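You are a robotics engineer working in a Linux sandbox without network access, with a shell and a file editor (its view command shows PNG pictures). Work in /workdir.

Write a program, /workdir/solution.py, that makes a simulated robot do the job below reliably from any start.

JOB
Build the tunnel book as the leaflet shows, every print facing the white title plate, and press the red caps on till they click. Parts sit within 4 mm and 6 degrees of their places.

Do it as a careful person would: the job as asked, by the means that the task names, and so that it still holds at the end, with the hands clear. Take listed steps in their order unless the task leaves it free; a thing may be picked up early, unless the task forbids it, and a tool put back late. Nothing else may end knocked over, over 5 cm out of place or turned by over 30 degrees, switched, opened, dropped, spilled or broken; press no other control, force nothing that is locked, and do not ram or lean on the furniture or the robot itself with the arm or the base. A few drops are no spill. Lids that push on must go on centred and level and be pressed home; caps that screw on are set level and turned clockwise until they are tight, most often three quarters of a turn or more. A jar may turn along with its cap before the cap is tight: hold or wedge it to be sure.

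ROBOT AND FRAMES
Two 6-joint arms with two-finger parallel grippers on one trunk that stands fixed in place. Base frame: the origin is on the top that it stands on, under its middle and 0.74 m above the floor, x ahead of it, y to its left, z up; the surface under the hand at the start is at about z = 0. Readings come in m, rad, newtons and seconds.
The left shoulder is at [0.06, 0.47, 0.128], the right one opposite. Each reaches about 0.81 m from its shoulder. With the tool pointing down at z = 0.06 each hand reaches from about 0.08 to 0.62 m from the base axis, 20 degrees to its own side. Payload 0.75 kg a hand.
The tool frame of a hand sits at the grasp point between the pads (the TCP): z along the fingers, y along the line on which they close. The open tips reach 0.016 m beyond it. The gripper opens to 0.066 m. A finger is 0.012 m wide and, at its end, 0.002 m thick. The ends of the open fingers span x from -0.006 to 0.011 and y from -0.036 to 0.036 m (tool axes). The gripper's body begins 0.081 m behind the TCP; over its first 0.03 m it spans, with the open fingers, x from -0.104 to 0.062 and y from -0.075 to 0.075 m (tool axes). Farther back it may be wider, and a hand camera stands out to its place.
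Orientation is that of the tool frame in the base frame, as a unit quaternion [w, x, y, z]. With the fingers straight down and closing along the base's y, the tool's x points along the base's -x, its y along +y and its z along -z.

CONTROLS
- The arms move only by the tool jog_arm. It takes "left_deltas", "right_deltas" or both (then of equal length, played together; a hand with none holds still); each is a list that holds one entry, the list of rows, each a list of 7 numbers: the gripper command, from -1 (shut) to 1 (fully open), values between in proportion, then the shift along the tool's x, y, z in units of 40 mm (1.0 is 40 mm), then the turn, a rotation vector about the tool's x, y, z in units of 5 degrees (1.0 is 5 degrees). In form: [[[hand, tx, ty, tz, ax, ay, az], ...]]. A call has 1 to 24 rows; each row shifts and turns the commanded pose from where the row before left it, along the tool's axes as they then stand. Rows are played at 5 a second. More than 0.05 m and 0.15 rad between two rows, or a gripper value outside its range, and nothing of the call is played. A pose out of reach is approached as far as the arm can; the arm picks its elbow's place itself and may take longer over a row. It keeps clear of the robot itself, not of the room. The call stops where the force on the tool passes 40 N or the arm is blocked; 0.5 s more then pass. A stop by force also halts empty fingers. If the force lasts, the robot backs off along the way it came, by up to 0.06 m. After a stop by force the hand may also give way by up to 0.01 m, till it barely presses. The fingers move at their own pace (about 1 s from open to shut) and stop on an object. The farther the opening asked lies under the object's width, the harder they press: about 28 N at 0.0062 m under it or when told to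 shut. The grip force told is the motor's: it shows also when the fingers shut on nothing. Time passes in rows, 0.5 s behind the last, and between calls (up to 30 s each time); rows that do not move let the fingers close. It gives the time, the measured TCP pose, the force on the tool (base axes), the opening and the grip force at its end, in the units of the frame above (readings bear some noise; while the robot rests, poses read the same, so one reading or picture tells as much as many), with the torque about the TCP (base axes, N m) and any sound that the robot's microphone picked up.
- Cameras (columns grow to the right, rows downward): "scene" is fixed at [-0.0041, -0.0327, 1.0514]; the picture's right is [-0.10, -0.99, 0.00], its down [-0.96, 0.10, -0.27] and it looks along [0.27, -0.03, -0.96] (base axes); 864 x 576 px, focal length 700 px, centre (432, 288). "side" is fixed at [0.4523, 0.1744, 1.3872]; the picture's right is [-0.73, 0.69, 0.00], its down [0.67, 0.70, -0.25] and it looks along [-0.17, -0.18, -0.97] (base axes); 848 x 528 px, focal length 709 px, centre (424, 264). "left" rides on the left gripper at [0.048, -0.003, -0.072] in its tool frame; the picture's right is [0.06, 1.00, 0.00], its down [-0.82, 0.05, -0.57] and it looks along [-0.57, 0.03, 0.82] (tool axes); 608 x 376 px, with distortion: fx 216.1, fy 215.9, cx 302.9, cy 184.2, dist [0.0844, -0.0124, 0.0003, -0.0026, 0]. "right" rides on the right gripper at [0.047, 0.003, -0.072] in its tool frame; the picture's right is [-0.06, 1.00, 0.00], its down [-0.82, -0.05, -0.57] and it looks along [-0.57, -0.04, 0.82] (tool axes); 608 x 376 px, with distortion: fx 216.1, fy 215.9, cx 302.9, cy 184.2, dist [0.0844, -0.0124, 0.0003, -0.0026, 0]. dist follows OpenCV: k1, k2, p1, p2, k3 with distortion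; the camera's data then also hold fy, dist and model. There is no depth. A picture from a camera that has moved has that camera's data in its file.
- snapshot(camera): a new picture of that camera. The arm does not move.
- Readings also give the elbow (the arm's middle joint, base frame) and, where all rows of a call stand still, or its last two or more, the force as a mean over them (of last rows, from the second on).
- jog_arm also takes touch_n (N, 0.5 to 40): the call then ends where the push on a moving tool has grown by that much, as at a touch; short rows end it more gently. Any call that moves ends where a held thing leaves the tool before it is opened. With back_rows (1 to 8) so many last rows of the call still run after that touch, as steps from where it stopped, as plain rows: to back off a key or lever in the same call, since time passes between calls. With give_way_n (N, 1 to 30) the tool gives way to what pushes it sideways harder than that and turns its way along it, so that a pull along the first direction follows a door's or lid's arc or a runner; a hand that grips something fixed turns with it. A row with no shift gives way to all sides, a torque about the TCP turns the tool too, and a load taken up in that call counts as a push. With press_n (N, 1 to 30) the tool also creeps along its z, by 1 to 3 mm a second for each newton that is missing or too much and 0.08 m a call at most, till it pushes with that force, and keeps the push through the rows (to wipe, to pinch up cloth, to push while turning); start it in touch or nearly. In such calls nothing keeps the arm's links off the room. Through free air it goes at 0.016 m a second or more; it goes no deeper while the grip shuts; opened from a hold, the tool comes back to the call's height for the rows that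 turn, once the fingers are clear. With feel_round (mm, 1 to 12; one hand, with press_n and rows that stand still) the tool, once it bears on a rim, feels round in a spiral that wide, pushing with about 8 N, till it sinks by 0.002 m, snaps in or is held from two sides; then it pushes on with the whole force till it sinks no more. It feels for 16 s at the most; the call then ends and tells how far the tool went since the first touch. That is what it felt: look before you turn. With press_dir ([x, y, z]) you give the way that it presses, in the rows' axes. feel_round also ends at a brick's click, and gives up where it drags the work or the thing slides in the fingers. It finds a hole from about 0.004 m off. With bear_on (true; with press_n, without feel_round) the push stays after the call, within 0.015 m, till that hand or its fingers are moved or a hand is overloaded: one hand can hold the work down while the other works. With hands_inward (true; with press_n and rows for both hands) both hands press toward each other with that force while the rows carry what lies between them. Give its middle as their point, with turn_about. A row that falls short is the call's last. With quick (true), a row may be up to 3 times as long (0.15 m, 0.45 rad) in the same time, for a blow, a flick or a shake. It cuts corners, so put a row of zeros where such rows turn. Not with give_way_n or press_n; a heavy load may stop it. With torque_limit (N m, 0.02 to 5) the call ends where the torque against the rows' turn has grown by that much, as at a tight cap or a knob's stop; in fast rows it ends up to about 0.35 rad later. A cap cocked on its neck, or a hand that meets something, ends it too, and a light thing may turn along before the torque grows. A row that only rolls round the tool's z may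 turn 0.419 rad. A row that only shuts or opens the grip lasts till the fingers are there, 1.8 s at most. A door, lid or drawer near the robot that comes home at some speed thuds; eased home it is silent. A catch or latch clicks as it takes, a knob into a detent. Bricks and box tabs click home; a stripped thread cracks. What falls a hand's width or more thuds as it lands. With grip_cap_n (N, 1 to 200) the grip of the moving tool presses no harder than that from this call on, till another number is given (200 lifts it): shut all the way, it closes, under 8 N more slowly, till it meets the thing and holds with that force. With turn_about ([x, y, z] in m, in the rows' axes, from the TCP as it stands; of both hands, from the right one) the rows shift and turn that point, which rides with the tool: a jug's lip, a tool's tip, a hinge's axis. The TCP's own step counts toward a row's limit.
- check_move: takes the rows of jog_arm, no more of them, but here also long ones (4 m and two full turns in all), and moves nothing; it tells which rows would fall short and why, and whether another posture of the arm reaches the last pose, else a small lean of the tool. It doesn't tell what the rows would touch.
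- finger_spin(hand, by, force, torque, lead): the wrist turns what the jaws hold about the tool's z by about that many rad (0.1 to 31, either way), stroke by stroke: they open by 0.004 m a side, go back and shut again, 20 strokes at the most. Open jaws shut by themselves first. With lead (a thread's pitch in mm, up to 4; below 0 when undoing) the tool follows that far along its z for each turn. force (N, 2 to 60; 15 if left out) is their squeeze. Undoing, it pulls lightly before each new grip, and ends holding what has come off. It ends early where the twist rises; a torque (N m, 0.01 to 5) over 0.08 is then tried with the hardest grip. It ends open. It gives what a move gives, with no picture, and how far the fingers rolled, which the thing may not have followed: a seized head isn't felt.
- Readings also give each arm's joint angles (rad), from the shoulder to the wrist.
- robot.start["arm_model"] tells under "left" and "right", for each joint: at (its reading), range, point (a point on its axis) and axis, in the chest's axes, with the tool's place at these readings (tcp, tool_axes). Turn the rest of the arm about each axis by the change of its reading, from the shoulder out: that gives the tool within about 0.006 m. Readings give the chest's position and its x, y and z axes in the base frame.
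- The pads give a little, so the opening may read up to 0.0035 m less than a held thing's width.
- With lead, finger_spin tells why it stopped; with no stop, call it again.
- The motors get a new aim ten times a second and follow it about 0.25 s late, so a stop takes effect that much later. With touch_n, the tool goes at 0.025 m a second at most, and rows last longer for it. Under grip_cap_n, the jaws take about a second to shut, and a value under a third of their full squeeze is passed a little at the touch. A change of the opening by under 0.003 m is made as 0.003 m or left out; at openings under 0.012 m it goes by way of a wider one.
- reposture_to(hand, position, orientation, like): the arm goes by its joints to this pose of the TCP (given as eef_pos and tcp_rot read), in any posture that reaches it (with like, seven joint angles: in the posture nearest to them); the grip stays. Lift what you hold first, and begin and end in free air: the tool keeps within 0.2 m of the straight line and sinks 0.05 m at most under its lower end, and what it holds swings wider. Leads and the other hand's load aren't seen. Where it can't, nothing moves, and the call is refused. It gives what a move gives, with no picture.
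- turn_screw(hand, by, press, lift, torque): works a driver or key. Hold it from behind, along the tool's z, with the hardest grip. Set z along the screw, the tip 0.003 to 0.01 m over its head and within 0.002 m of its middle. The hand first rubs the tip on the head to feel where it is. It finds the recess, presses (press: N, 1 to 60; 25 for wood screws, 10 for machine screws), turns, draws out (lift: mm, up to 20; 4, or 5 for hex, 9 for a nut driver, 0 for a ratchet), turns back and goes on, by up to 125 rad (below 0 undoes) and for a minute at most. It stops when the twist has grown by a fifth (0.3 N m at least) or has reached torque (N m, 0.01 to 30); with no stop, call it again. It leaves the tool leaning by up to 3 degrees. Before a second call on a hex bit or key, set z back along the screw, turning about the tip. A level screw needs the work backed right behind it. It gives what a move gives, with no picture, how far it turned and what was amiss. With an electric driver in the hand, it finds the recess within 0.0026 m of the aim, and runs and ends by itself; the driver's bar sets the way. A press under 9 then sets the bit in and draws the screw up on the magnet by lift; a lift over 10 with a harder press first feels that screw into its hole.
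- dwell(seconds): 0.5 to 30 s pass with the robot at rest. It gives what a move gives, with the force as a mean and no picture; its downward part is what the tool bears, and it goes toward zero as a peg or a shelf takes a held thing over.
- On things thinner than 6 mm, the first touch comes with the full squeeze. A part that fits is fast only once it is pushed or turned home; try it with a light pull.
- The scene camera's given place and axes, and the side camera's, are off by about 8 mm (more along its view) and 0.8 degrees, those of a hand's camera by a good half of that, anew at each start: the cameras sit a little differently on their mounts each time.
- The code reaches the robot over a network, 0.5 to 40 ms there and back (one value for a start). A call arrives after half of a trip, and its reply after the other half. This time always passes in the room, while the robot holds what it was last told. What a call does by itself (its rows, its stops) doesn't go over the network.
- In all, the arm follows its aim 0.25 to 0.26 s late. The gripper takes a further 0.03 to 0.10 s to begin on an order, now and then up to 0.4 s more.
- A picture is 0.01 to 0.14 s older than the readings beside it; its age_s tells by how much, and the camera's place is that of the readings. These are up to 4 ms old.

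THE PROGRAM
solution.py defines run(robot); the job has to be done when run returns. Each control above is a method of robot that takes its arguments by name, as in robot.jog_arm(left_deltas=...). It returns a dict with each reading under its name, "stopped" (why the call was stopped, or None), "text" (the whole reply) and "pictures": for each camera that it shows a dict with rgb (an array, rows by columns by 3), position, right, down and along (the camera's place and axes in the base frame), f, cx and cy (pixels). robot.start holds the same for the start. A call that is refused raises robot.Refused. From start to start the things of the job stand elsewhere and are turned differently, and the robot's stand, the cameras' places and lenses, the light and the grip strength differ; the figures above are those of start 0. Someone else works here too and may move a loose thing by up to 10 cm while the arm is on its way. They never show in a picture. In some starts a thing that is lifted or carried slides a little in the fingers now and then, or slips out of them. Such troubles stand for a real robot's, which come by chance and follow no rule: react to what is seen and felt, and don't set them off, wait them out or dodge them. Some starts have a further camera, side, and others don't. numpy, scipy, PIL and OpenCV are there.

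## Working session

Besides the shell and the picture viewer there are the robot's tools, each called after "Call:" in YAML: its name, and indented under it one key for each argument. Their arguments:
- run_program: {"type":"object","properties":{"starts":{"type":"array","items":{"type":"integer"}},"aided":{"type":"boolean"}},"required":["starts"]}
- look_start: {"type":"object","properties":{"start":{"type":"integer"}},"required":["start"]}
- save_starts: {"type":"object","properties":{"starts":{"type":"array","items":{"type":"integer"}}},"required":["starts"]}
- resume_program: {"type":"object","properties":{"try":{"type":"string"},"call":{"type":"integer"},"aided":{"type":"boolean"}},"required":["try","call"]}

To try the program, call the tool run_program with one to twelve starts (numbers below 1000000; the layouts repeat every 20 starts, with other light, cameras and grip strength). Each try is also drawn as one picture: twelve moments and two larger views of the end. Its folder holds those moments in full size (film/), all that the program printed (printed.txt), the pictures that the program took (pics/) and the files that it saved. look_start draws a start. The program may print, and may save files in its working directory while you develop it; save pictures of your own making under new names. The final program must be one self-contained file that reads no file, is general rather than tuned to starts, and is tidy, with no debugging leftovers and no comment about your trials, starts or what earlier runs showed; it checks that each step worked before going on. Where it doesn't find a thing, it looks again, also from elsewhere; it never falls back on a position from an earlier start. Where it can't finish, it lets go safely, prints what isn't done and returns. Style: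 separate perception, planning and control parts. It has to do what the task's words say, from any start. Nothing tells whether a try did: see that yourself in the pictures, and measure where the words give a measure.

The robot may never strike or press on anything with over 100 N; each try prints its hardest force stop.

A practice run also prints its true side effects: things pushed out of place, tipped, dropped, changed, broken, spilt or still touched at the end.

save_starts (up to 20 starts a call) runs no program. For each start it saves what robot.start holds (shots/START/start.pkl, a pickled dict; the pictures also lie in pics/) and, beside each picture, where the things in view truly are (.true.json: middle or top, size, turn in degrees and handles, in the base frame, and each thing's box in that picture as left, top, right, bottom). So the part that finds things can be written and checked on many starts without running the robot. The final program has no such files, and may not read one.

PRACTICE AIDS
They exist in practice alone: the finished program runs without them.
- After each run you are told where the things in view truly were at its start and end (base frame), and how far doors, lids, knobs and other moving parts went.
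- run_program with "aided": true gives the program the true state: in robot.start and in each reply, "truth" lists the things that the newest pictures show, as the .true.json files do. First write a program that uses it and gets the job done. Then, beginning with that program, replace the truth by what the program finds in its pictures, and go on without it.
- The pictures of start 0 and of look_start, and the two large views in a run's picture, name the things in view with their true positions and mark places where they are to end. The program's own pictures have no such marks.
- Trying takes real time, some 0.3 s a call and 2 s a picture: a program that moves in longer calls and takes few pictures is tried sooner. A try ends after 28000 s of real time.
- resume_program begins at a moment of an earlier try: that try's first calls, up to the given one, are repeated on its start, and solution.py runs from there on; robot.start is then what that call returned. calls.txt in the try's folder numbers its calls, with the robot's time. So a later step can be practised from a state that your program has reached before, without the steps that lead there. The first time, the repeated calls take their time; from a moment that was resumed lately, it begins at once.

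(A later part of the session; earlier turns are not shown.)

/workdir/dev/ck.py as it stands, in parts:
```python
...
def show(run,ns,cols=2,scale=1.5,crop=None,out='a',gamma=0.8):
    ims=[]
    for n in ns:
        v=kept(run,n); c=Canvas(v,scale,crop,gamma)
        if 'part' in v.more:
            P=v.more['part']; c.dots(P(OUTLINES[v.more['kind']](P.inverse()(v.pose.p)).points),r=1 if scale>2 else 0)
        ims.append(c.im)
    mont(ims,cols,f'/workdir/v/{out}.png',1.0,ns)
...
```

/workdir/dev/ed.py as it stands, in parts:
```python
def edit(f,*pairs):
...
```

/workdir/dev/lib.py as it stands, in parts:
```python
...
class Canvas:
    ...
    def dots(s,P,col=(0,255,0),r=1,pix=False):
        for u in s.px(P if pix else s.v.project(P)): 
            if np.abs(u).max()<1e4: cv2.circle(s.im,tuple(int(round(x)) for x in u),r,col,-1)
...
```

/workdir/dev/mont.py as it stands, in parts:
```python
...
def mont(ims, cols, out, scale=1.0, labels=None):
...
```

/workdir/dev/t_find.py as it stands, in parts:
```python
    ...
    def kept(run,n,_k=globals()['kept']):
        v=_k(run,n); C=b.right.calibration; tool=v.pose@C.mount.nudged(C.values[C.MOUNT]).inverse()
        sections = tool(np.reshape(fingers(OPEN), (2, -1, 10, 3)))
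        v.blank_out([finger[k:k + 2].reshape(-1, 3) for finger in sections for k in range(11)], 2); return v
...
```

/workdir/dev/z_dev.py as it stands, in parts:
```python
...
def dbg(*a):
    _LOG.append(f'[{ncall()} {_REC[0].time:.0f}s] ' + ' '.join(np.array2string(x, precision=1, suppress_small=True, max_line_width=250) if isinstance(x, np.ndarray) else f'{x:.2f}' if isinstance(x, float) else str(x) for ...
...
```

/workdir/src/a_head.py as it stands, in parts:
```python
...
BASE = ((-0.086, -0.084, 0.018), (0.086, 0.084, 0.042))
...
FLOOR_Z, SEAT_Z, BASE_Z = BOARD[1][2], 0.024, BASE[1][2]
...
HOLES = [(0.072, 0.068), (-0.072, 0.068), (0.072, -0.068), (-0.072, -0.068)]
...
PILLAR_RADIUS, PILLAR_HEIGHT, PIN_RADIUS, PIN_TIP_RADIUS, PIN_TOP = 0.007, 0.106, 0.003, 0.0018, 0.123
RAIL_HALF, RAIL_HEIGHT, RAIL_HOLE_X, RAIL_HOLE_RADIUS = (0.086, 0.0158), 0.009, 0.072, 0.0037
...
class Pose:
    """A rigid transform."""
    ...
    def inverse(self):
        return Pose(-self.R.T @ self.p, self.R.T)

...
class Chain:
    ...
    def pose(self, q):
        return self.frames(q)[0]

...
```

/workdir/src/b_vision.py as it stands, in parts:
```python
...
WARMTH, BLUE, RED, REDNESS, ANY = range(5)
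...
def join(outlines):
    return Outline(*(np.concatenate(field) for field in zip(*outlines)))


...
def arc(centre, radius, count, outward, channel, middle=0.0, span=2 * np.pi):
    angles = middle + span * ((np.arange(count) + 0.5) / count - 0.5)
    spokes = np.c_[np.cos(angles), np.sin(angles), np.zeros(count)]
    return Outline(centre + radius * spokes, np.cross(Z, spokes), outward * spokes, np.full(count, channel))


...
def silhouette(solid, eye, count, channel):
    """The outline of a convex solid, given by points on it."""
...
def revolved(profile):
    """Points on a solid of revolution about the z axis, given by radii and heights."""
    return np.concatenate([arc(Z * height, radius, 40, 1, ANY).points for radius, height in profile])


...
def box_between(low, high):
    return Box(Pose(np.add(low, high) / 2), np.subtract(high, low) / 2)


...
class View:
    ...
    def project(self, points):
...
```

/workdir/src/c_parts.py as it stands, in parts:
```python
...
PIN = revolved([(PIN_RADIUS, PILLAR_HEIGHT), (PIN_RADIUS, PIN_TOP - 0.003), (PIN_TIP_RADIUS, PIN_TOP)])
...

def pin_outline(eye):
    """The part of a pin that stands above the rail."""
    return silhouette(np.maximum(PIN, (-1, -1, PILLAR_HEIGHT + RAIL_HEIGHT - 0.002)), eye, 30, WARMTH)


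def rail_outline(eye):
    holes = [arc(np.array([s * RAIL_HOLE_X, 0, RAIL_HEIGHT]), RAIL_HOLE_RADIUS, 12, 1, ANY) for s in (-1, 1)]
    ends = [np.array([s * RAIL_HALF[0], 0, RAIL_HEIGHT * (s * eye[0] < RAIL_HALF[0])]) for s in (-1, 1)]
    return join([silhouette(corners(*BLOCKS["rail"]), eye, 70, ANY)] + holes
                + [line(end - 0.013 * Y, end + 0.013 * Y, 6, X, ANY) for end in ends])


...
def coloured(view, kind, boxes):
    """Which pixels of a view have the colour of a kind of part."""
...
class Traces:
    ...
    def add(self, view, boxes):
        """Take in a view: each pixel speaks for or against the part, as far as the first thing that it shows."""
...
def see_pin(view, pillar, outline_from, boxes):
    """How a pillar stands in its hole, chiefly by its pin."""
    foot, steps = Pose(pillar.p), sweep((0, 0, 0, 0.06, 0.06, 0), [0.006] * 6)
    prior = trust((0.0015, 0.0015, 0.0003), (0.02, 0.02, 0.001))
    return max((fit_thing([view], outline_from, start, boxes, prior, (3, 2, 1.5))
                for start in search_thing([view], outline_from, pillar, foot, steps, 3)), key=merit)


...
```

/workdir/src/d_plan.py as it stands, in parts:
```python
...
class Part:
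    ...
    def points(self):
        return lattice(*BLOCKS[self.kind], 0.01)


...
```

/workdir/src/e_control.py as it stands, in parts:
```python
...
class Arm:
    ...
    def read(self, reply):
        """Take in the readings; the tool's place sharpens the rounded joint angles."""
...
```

```bash
cd /workdir && sed -n '/STEP 17 rail 1 0/,/STEP 20 cap 2 0/p' runs/038_start11/dbg.txt | grep -v -E "down|CHECK|push|go " | cut -c1-120 | sed 's/ \+/ /g' | head -70
```

```text
[464 696s] STEP 17 rail 1 0
[464 696s] allot rail [-100. 85. 85. 85.]
[470 714s] before rail 75 75 [-0.1 -0.4 0.9 1.7 -0. 0.1]
[471 715s] settled 0 [-0.4 0.2 0.7]
[472 717s] settled 0 [-0.6 0.3 -0.6]
[473 718s] gripped 31.00
[478 727s] in hand 63 65 [ 1.8 -0.1 -2.6 3.9 20.9 -7.7] at [ 89.7 44.9 180.1]
[478 727s] pin 63 69 [ 0.9 1.1 -0. ] [ 73. 69.3 147. ]
[480 730s] in hand 58 64 [-0.4 -0.2 0.5 -0.5 2.4 2.9] at [-53.5 37.8 176.1]
[480 730s] pin 38 51 [ 0.5 2.2 -0. ] [-71.5 70.1 147. ]
[483 734s] settled 1 [-0.1 0.4 0.3 -0.1 0.7 -0.1]
[485 736s] in hand 58 65 [ 0.2 -0. -1. -4.3 -11.6 0.5] at [ 0.2 68.9 140.2]
[485 736s] ends [-0.5 -0.7 10.7 -0.5 -0.8 9.8]
[486 737s] ends [-0.2 -0.7 0.9 -0.2 -0.8 1.3]
[489 739s] confirm rail 63 73 [-0.8 -1. 0.4 -0.7 -4.3 -0.3] False
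[489 739s] STEP 18 rail 2 0
[489 739s] allot rail [85.]
[493 748s] before rail 64 77 [ 0.1 0.2 -0.6 0.3 -2.2 3.3]
[494 749s] settled 0 [ 0.3 -0.3 0. ]
[495 751s] settled 0 [-0.5 0.5 0.3]
[496 752s] gripped 31.00
[500 758s] in hand 62 65 [ 0. 0.5 -0.8 1.6 16.1 -1.4] at [ 81.3 -48.4 189. ]
[500 758s] pin 80 97 [-0.2 -0. 0. ] [ 72.2 -67.3 147.1]
[502 760s] in hand 59 64 [-0.2 0. 0.9 3.1 10.6 0.3] at [-49.6 -34.5 178. ]
[502 760s] pin 14 59 [ 7. -6.5 -0.4] [-64.4 -73.5 146.7]
[504 762s] in hand 61 65 [ 0.2 -0. -0.9 -3.4 -10.5 -0.1] at [-46.4 -25.3 176.5]
[504 762s] pin 60 73 [0.3 0.1 0.1] [-71.1 -66.9 147.1]
[508 767s] settled 2 [-0.7 0.1 0.6 -0.7 0.2 0.9]
[510 769s] in hand 63 66 [ -0.2 0. -0.7 4.5 -11.1 -0.4] at [ 0.4 -67. 140. ]
[510 769s] ends [-0.2 -0.2 10.9 -0.2 0.4 9.1]
[511 770s] ends [ 0.7 -0.8 7.6 0.7 -0.3 6.6]
[512 772s] STEP 18 rail 2 1
[514 774s] in hand 62 65 [-0. -0.2 0.4 -5.1 8.2 0.6] at [ 83.4 -48.6 191. ]
[514 774s] pin 92 98 [0.1 0.5 0. ] [ 72.4 -66.8 147.1]
[516 776s] in hand 56 64 [-0.2 0. 0.8 7.8 8.9 1.5] at [-50.3 -33.7 175.6]
[516 776s] pin 19 62 [ 6.5 -5.7 -0.3] [-64.5 -72.6 146.8]
[518 778s] in hand 57 65 [ 0.2 -0.1 -0.5 -3.6 -4.1 1. ] at [-45.6 -27.9 177. ]
[518 778s] pin 49 65 [ 0. -0.3 0. ] [-71.1 -67.2 147.1]
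[520 782s] settled 0 [-0.2 -0.5 -1.3 -0.2 -0.7 -0.6]
[522 783s] in hand 61 66 [ -0.3 0.1 -1.1 3.9 -18.6 -0.7] at [ -0.7 -67.4 139.6]
[522 783s] ends [-1.3 -0.4 10.8 -1.3 -0.3 8.5]
[523 785s] ends [-0.2 -1. 8.3 -0.2 -0.8 7.1]
[524 786s] STEP 18 rail 2 2
[526 789s] in hand 64 65 [ 0.2 -0.2 0.6 -6.8 11.8 0.6] at [ 82.1 -48.8 190.1]
[526 789s] pin 80 90 [-0.1 -0.2 0. ] [ 72.3 -67. 147.1]
[528 791s] in hand 57 65 [-0.1 -0.1 0.7 -2.9 8. 1.3] at [-54.6 -34.8 176.4]
[528 791s] pin 16 64 [ 1.4 -7.9 -0.4] [-69.7 -75.1 146.8]
[530 793s] in hand 57 65 [ 0.1 -0. -0.2 2.6 -3. 1. ] at [-45.4 -27.9 174.5]
[530 793s] pin 51 67 [ 0.1 -0.3 0. ] [-71. -67.6 147.1]
[532 796s] settled 0 [ 0.7 0.2 -0.8 0.7 0.3 -0.5]
[534 798s] in hand 58 66 [ -0.1 0.1 -0.8 5.9 -11.1 -2.1] at [ 0.6 -67. 140.2]
[534 798s] ends [-0. 0.6 10.8 -0. 0.1 9.6]
[535 799s] ends [ 1.5 -0.2 4.5 1.5 -0.1 4.1]
[538 802s] confirm rail 71 81 [-0.1 0.1 0. 0.4 -0.2 -5.3] False
[538 802s] STEP 19 cap 1 0
[538 802s] allot cap [-100. 85. 85. 85. -100. 85. 85. 85. 85. 85. 85. 85. 85. 85. 85. 85.]
[545 828s] before cap 48 48 [ 0.5 -1.7 -0.2 -1.1 -3.4 -1. ]
[548 830s] settled 2 [-0. 0.3 -0.6]
[549 832s] settled 0 [-0.9 0.5 -0.3]
[550 833s] gripped 17.00
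[556 850s] in hand 30 30 [ -0.2 0.1 0. 23.3 -21.1 -2.2] at [ 48.5 67.6 162.7]
[557 852s] settled 0 [1.1 1.3 1.6]
[564 856s] in hand 30 30 [ -0.2 -0.1 -0.2 -18.6 17.6 1.7] at [ 49.6 68.8 139. ]
[567 860s] in hand 30 30 [ 0. 0.1 -0. 9.7 -5.4 -2. ] at [ 92.5 86.5 168. ]
[567 860s] pin 10 26 [ 2.6 1.9 -0.1] [ 75.6 71.2 147. ]
[569 861s] in hand 30 30 [ 0. 0. -0. 6.7 -3.9 -1.4] at [ 97. 89.3 168.3]
[569 861s] pin 16 30 [-1.3 -1.2 0. ] [ 71.6 68.1 147.1]
[571 863s] in hand 30 30 [-0. 0. 0. -1.6 3.9 -0.9] at [ 89.3 83.3 169.6]
[571 863s] pin 9 9 [ 2.8 2.5 -0.1] [ 75.8 71.7 147. ]
[571 863s] TROUBLE a pin wasn't seen
```

```bash
cd /workdir && cat > dev/t_cardstat.py <<'E'
import glob,re,sys,numpy as np
rows=[]
for f in sorted(sum((glob.glob(f'/workdir/runs/{r}_*/dbg.txt') for r in sys.argv[1:]),[])):
    cur=None;taps=[]
    for l in open(f):
        num=lambda: [float(x) for x in l.split('[')[2].split(']')[0].split()]
        if ' tap ' in l: taps.append(num()[2]-42)
        if ' peck ' in l: cur=dict(f=f.split('/')[3]+l.split()[0],peck=num()[2],taps=taps,ok=1);taps=[];rows.append(cur)
        for k in ('deeper','dragged','level'):
            if f' {k} ' in l and cur and k not in cur: cur[k]=num()[2]
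        if ' seen ' in l: cur['seen']=max(num()[2],num()[5])
        if "card didn't enter" in l: cur['ok']=0
good=[r for r in rows if r['ok']]
for k in ('peck','deeper','dragged','level','seen'):
    v=np.sort([r[k] for r in good]); print(k,len(v),v[[0,len(v)//4,len(v)//2]],v[-12:],'bad',[r[k] for r in rows if not r['ok']])
print('ntaps',np.bincount([len(r['taps']) for r in good]))
for r in rows:
    if not r['ok'] or r['deeper']>-6: print(r['f'],r['ok'],np.round(r['taps'],1),r['deeper'],r['dragged'])
for r in good[::12]: print(r['f'],np.round(r['taps'],1))
E
python3 dev/t_cardstat.py 037 038
```

```text
peck 138 [-8.5 -5.8 -5.1] [-3.5 -3.3 -3.3 -3.3 -3.2 -3.1 -2.9 -2.9 -2.9 -2.8 -2.6 -2.6] bad [-2.7, -2.7, -2.9, -3.0, -4.9, -3.0, -2.7]
deeper 138 [-16.4 -12.6 -11.2] [-8.8 -8.6 -8.6 -8.6 -8.5 -8.1 -7.7 -7.7 -7.3 -7.  -6.7 -6.4] bad [-4.8, -6.1, -4.9, -5.2, -13.1, -4.5, -4.8]
dragged 138 [-11.3  -9.   -8.3] [-6.6 -6.5 -6.4 -6.4 -6.3 -6.3 -6.3 -6.3 -6.1 -6.1 -5.7 -3.6] bad [-3.2, -6.3, -3.4, -3.7, -8.9, -4.1, -3.4]
level 138 [-14.5 -12.9 -12.3] [-10.6 -10.5 -10.5 -10.4 -10.4 -10.3 -10.2 -10.2 -10.2  -9.9  -6.6  -5. ] bad [-0.5, 2.0, -0.1, -0.5, -5.2, 0.8, -0.3]
seen 138 [-17.5 -12.4 -11.7] [-9.6 -9.5 -9.5 -9.5 -9.5 -9.5 -9.4 -9.4 -8.9 -7.1 -4.4 -3.8] bad [3.2, 8.5, 4.1, -0.0, -3.1, 7.1, 2.2]
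ntaps [ 0 60 22 22 13 12  3  3  0  0  0  0  1  1  1]
037_start11[242 0 [-1.6 -1.7 -2.7] -4.8 -3.2
037_start13[167 0 [-1.6 -1.7 -1.8 -1.9 -1.9 -1.9 -2.1 -1.6 -0.8 -1.9 -2.4 -2.3 -2.7] -6.1 -6.3
038_start11[247 0 [-1.1 -1.4 -1.9 -2.9] -4.9 -3.4
038_start3[201 0 [-1.6 -2.4 -3. ] -5.2 -3.7
038_start3[213 0 [-4.9] -13.1 -8.9
038_start5[210 0 [-1.  -1.8 -2.2 -2.5 -3. ] -4.5 -4.1
038_start7[232 0 [-1.1 -1.9 -2.2 -2.7] -4.8 -3.4
037_start10[130 [-5.]
037_start12[158 [-3.9]
037_start14[156 [-4.]
037_start17[159 [-5.1]
037_start4[192 [ 0.  -4.7]
037_start9[125 [-5.2]
038_start1[144 [-0.9 -1.1 -1.  -1.  -6. ]
038_start12[157 [-5.6]
038_start2[138 [-5.]
038_start4[161 [-4.2]
038_start6[128 [-5.1]
038_start8[140 [-0.4 -0.5 -3.3]
```

```bash
cd /workdir && grep -v -E "down|CHECK|push|go " runs/038_start3/dbg.txt | grep -B9 -A3 -E "TROUBLE a (rail|cap)" | cut -c1-120 | sed 's/ \+/ /g'; grep -h " pin " runs/038_start{2,3,5,7,11}/dbg.txt | awk '$5<=30 {printf "%s/%s ",$4,$5}'; python3 - <<'E'
exec(open('/workdir/dev/ck.py').read())
show('038_start11',[567,569,571],3,3,(200,60,400,260))
E
```

```text
[516 751s] settled 3 [-0. 0.2 -0.8 -0. 0.3 -0.8]
[518 752s] in hand 59 64 [ -0.4 0.2 -0.8 3.6 -15.2 -2.8] at [ -0.3 -68.9 140.4]
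[518 752s] ends [-0.4 -1. 11.7 -0.4 -0.5 9. ]
[519 754s] ends [-0.7 -0.6 4.9 -0.7 -0.8 3.9]
[522 756s] confirm rail 78 91 [ 4.6 0.6 -0.6 -0.8 -2.2 4.4] False
[524 758s] before rail 63 80 [ 0.8 0. 0.9 1.2 -10.1 1.5]
[526 760s] settled 1 [-1. -0.8 -0.9]
[527 761s] settled 0 [ 0.4 -0. 0.9]
[528 762s] gripped 30.90
[530 764s] TROUBLE a rail doesn't sit in its seat
[530 764s] STEP 18 rail 2 1
[532 767s] in hand 59 62 [-5.3 0.5 -1.2 4.5 13.2 -1.1] at [ 77.9 -47.6 186.6]
[532 767s] pin 92 109 [-0.3 0.6 -0. ] [ 72. -67.6 147.1]
20/30 19/30 24/30 28/30 18/30 10/30 17/30 9/30 26/30 12/30 15/30 27/30 29/30 29/30 21/30 21/30 29/30 25/30 22/30 30/30 25/30 10/26 16/30 9/9 24/30 24/30 5/30 17/30 10/30 10/30 9/30 9/29 18/30 
```

View /workdir/v/a.png

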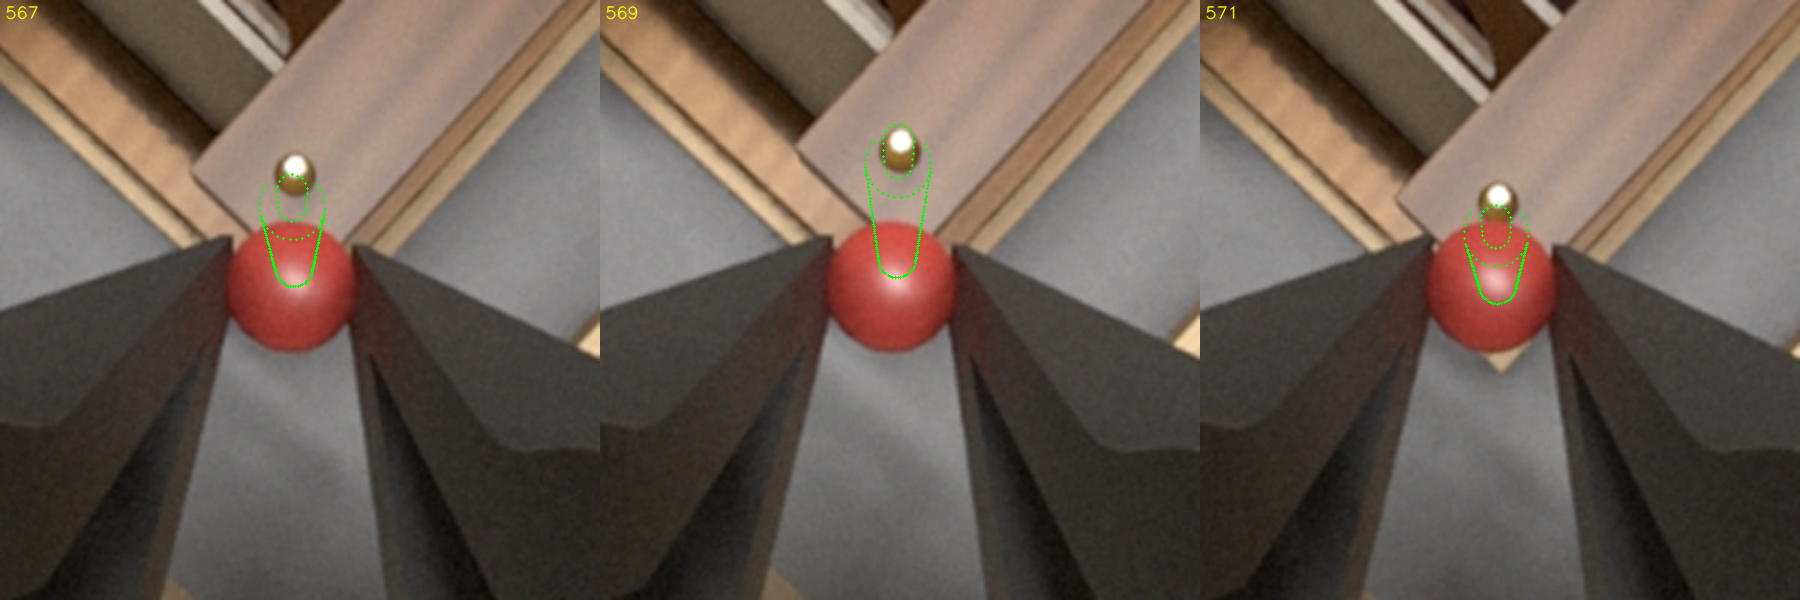

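```bash
cd /workdir && cat > dev/t_pin.py <<'E'
exec(open('/workdir/dev/ck.py').read())
def pinviews(runs):
    for f in sorted(sum((glob.glob(f'/workdir/runs/{r}_*/dbg.txt') for r in runs),[])):
        run=f.split('/')[3]; step=0
        for l in open(f):
            if ' STEP ' in l: step=int(l.split()[3])
            if '  pin ' in l and step>=19: yield run,int(l[1:].split()[0]),step
if __name__=='__main__':
    ims=[];ns=[];seen=set()
    for run,n,step in pinviews(['037','038']):
        if (run,step) in seen: continue
        seen.add((run,step)); v=kept(run,n); P=v.more['part']; h=min(HOLES,key=lambda h:np.linalg.norm(h-P.p[:2]))
        u=v.project(np.r_[h,0.143]).astype(int)
        ims.append(Canvas(v,4,(u[0]-18,u[1]-18,u[0]+18,u[1]+18),0.8).im); ns.append(run[9:]+':'+str(n))
    mont(ims[:50],10,'/workdir/v/a.png',1.0,ns[:50])
E
python3 dev/t_pin.py
```

```text
(no output)
```

View /workdir/v/a.png

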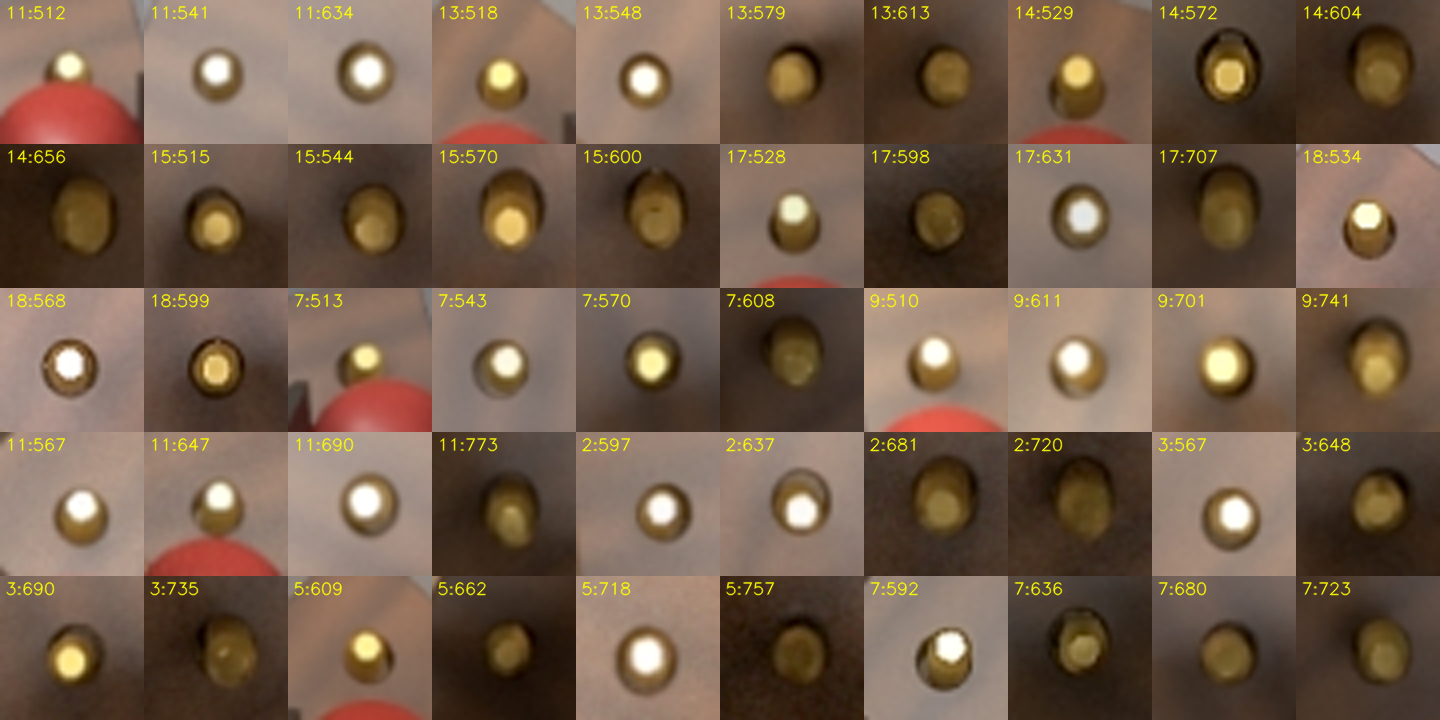

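```bash
cd /workdir && cat > dev/t_x.py <<'E'
__name__='x'
exec(open('/workdir/dev/t_pin.py').read())
def new_outline(eye):
    pin = np.maximum(PIN, (-1, -1, PILLAR_HEIGHT + RAIL_HEIGHT - 0.002))
    shade = silhouette(np.r_[pin, revolved([(RAIL_HOLE_RADIUS, PILLAR_HEIGHT + RAIL_HEIGHT)])], eye, 20, BLUE)
    return join([silhouette(pin, eye, 20, WARMTH), shade._replace(sides=-shade.sides), arc(Z * PIN_TOP, PIN_TIP_RADIUS, 16, -1, RED)])
ims=[];ns=[];seen=set();out={}
for run,n,step in pinviews(['037','038']):
    v=kept(run,n); P=v.more['part']; h=min(HOLES,key=lambda h:np.linalg.norm(h-P.p[:2]))
    v.range[cv2.dilate(coloured(v,'cap',[box_between(*BASE)]),np.ones((5,5),np.uint8))>0]=0.01
    fs=[see_pin(v,Pose((*h,SEAT_Z)),o,[]) for o in (pin_outline,new_outline)]
    out.setdefault((run,step),[]).append(' '.join(f'{100*f.agreeing//max(1,f.tried)}%'+str(np.round((f.pose(Z*PIN_TOP)[:2]-h)*1e3,1)).replace(' ',',').replace('[,','[').replace(',,',',') for f in fs))
    if (run,step) in seen: continue
    seen.add((run,step)); u=v.project(np.r_[h,0.143]).astype(int); P=fs[1].pose
    c=Canvas(v,4,(u[0]-18,u[1]-18,u[0]+18,u[1]+18),0.8); c.dots(P(new_outline(P.inverse()(v.pose.p)).points[20:]),r=1)
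    ims.append(c.im); ns.append(f'{100*fs[0].agreeing//max(1,fs[0].tried)} {100*fs[1].agreeing//max(1,fs[1].tried)} {np.linalg.norm(fs[0].pose(Z*PIN_TOP)-P(Z*PIN_TOP))*1e3:.1f}')
mont(ims[:50],10,'/workdir/v/a.png',1.0,ns[:50])
for k,o in out.items():
    if len(o)>1: print(k[0][2:],' | '.join(o))
E
python3 dev/t_x.py
```

```text
7_start11 94%[-0.5,1.3] 68%[-0.5,0.8] | 100%[-0.6,1.3] 73%[-0.7,0.8]
7_start11 40%[3.2,-2.6] 62%[-0.4,-0.1] | 40%[2.,-3.1] 62%[-0.1,-0.2] | 22%[3.9,-0.5] 40%[-0.2,-0.3] | 83%[-0.,-0.6] 26%[-0.7,0.1]
7_start11 23%[4.6,-0.4] 58%[0.2,0.8] | 23%[4.4,1.,] 62%[-0.1,1.2] | 50%[-0.1,0.2] 62%[0.2,0.8]
7_start15 43%[-0.1,0.7] 46%[-0.8,0.,] | 50%[-0.9,0.3] 64%[-0.7,0.3] | 80%[-0.9,0.3] 39%[-0.8,0.3]
7_start17 60%[0.1,0.7] 69%[0.1,0.5] | 73%[0.1,1.1] 69%[0.2,0.8] | 66%[-0.3,0.,] 62%[0.3,0.,]
7_start18 53%[-0.2,0.6] 62%[-0.8,0.9] | 63%[-0.6,0.7] 58%[-1.1,0.6]
7_start18 43%[0.5,0.9] 57%[-0.5,0.6] | 100%[-0.8,0.6] 80%[-0.8,0.6]
7_start7 46%[-0.,,0.3] 62%[0.,-0.] | 76%[0.4,0.2] 73%[0.4,0.3]
7_start9 83%[-0.3,1.5] 58%[-0.3,0.6] | 33%[3.8,3.,] 57%[-0.4,0.9] | 56%[-0.9,0.4] 55%[-0.5,1.1] | 53%[-0.9,1.9] 57%[-0.6,1.3]
7_start9 70%[-0.2,1.6] 57%[-0.2,1.,] | 90%[-0.,,0.9] 57%[-0.1,1.,]
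8_start11 33%[3.4,3.4] 62%[0.2,1.1] | 63%[-0.5,0.,] 58%[0.2,1.1] | 81%[3.6,3.9] 60%[0.5,1.3] | 80%[0.4,0.8] 71%[0.4,0.7]
8_start11 30%[3.7,3.9] 58%[0.4,1.4] | 20%[4.8,0.6] 67%[0.2,1.2] | 30%[3.8,3.6] 60%[0.5,1.,] | 33%[2.4,-3.1] 48%[0.3,0.7] | 30%[3.2,-2.2] 53%[0.3,0.9] | 30%[4.,-1.8] 50%[0.4,0.6]
8_start3 63%[0.,1.5] 66%[-0.2,1.5] | 30%[3.9,3.2] 55%[-0.4,1.3] | 30%[4.1,1.9] 57%[-0.3,1.3] | 33%[4.,2.5] 60%[-0.4,1.5]
8_start3 43%[-0.8,0.4] 48%[-0.8,0.9] | 46%[0.2,0.5] 60%[-0.5,0.9] | 93%[-0.2,0.7] 41%[-0.3,0.7]
```

View /workdir/v/a.png

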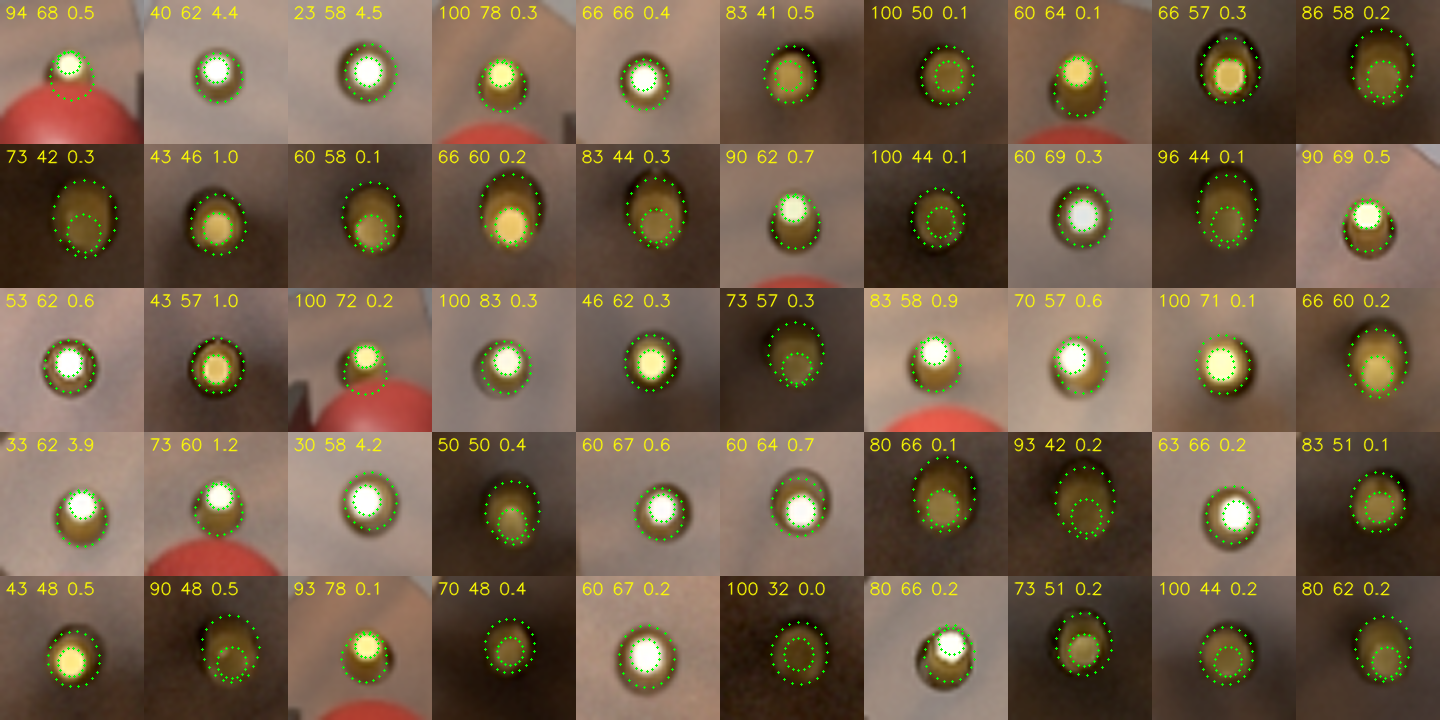

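```bash
cd /workdir && cat dev/ed.py && cat dev/t_plan.py && cat > dev/t_x.py <<'E'
exec(open('/workdir/dev/ed.py').read())
edit('c_parts',(('def pin_outline','def rail_outline'),'''def pin_outline(eye):
    """A pin that stands out of the rail: warmer than the rail and less blue, as is its hole, with a tip that catches the light."""
    pin = np.maximum(PIN, (-1, -1, PILLAR_HEIGHT + RAIL_HEIGHT - 0.002))
    shade = silhouette(np.r_[pin, revolved([(RAIL_HOLE_RADIUS, PILLAR_HEIGHT + RAIL_HEIGHT)])], eye, 20, BLUE)
    return join([silhouette(pin, eye, 20, WARMTH), shade._replace(sides=-shade.sides),
                 arc(Z * PIN_TOP, PIN_TIP_RADIUS, 16, -1, RED)])


'''))
E
python3 dev/t_x.py; grep -n -A9 "^def pin_outline" src/c_parts.py
```

```text
def edit(f,*pairs):
    f='/workdir/src/'+f+'.py'; s=open(f).read()
    for a,b in pairs:
        if isinstance(a,tuple):
            i=s.index(a[0]); j=s.index(a[1],i) if a[1] else len(s); s=s[:i]+b+s[j:]
        else:
            assert s.count(a)==1,(f,a,s.count(a)); s=s.replace(a,b)
    open(f,'w').write(s)
exec(open('/workdir/dev/lib.py').read())
from cam import origin, truth, start
class FakeArm:
    def __init__(s,st,side,o):
        s.side=side; s.load=None; s.chain=Chain(st,side); s.q=s.chain.zero.copy()
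        s.calibration=Calibration(s.chain,s.chain.pose(s.q).inverse()@pic_pose(st['pictures'][side])); s.calibration.restart(Pose(o))
def true_parts(i,o):
    out=[]
    for t in truth(i):
        c=np.array(t['centre'])-o
        if 'rail' in t['name']:
            flat=Pose(c,turn(Z*np.radians(t['yaw']+90))); rests=rail_rests(flat)
            p=min(rests,key=lambda r:abs(np.degrees(np.arccos(min(1,r.R[2,2])))-t['tilt'])+100*abs(r.p[2]+0.0045-c[2]))
            out.append(Part('rail',p))
        if 'cap' in t['name']:
            out.append(Part('cap',cap_resting(c,Z if t['tilt']<30 else -Z if t['tilt']>150 else heading(t['yaw']))))
    return out
def show(t):
    if not t: return 'None'
    T=t.source@t.grasp; P=t.place@t.grasp
    f=lambda T:'%d/%d'%(np.degrees(np.arctan2(T.R[1,1],T.R[0,1]))+90,np.degrees(np.arccos(-T.R[2,2])))
    return '%s %.2f %s>%s'%(t.arm.side[0],t.ease,f(T),f(P))
if __name__=='__main__':
  for i in map(int,sys.argv[1:]):
    st=start(i); o=origin(i)+(-0.01,-0.03,0); arms=[FakeArm(st,s,o) for s in('left','right')]
    W=World(arms); loose=true_parts(i,o); W.parts+=loose
    seats={'rail':[Pose((0,y,RAIL_Z)) for y in(0.068,-0.068)],'cap':[Pose((*h,CAP_Z)) for h in HOLES[::3]]}
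    print('start',i,o)
    for p in loose:
        t0=time.time(); M=Mover(W,p); s=[]
        for seat in seats[p.kind]:
            d=M.direct(p.pose,seat,[FINISHED_BOOK])
            if d and d.ease>0.5: s.append('D '+show(d))
            else:
                r=M.relay(seat); s.append('R '+show(r)+(' at %s up %.1f'%((r.place.p[:2]*1e3).round(),r.place.R[2,2]) if r else ''))
        print('  ',p.kind,(p.pose.p*1e3).round(),'%.2f'%p.pose.R[2,2],' | '.join(s),'%.1fs'%(time.time()-t0))
31:def pin_outline(eye):
32-    """A pin that stands out of the rail: warmer than the rail and less blue, as is its hole, with a tip that catches the light."""
33-    pin = np.maximum(PIN, (-1, -1, PILLAR_HEIGHT + RAIL_HEIGHT - 0.002))
34-    shade = silhouette(np.r_[pin, revolved([(RAIL_HOLE_RADIUS, PILLAR_HEIGHT + RAIL_HEIGHT)])], eye, 20, BLUE)
35-    return join([silhouette(pin, eye, 20, WARMTH), shade._replace(sides=-shade.sides),
36-                 arc(Z * PIN_TOP, PIN_TIP_RADIUS, 16, -1, RED)])
37-
38-
39-def rail_outline(eye):
40-    holes = [arc(np.array([s * RAIL_HOLE_X, 0, RAIL_HEIGHT]), RAIL_HOLE_RADIUS, 12, 1, ANY) for s in (-1, 1)]
```

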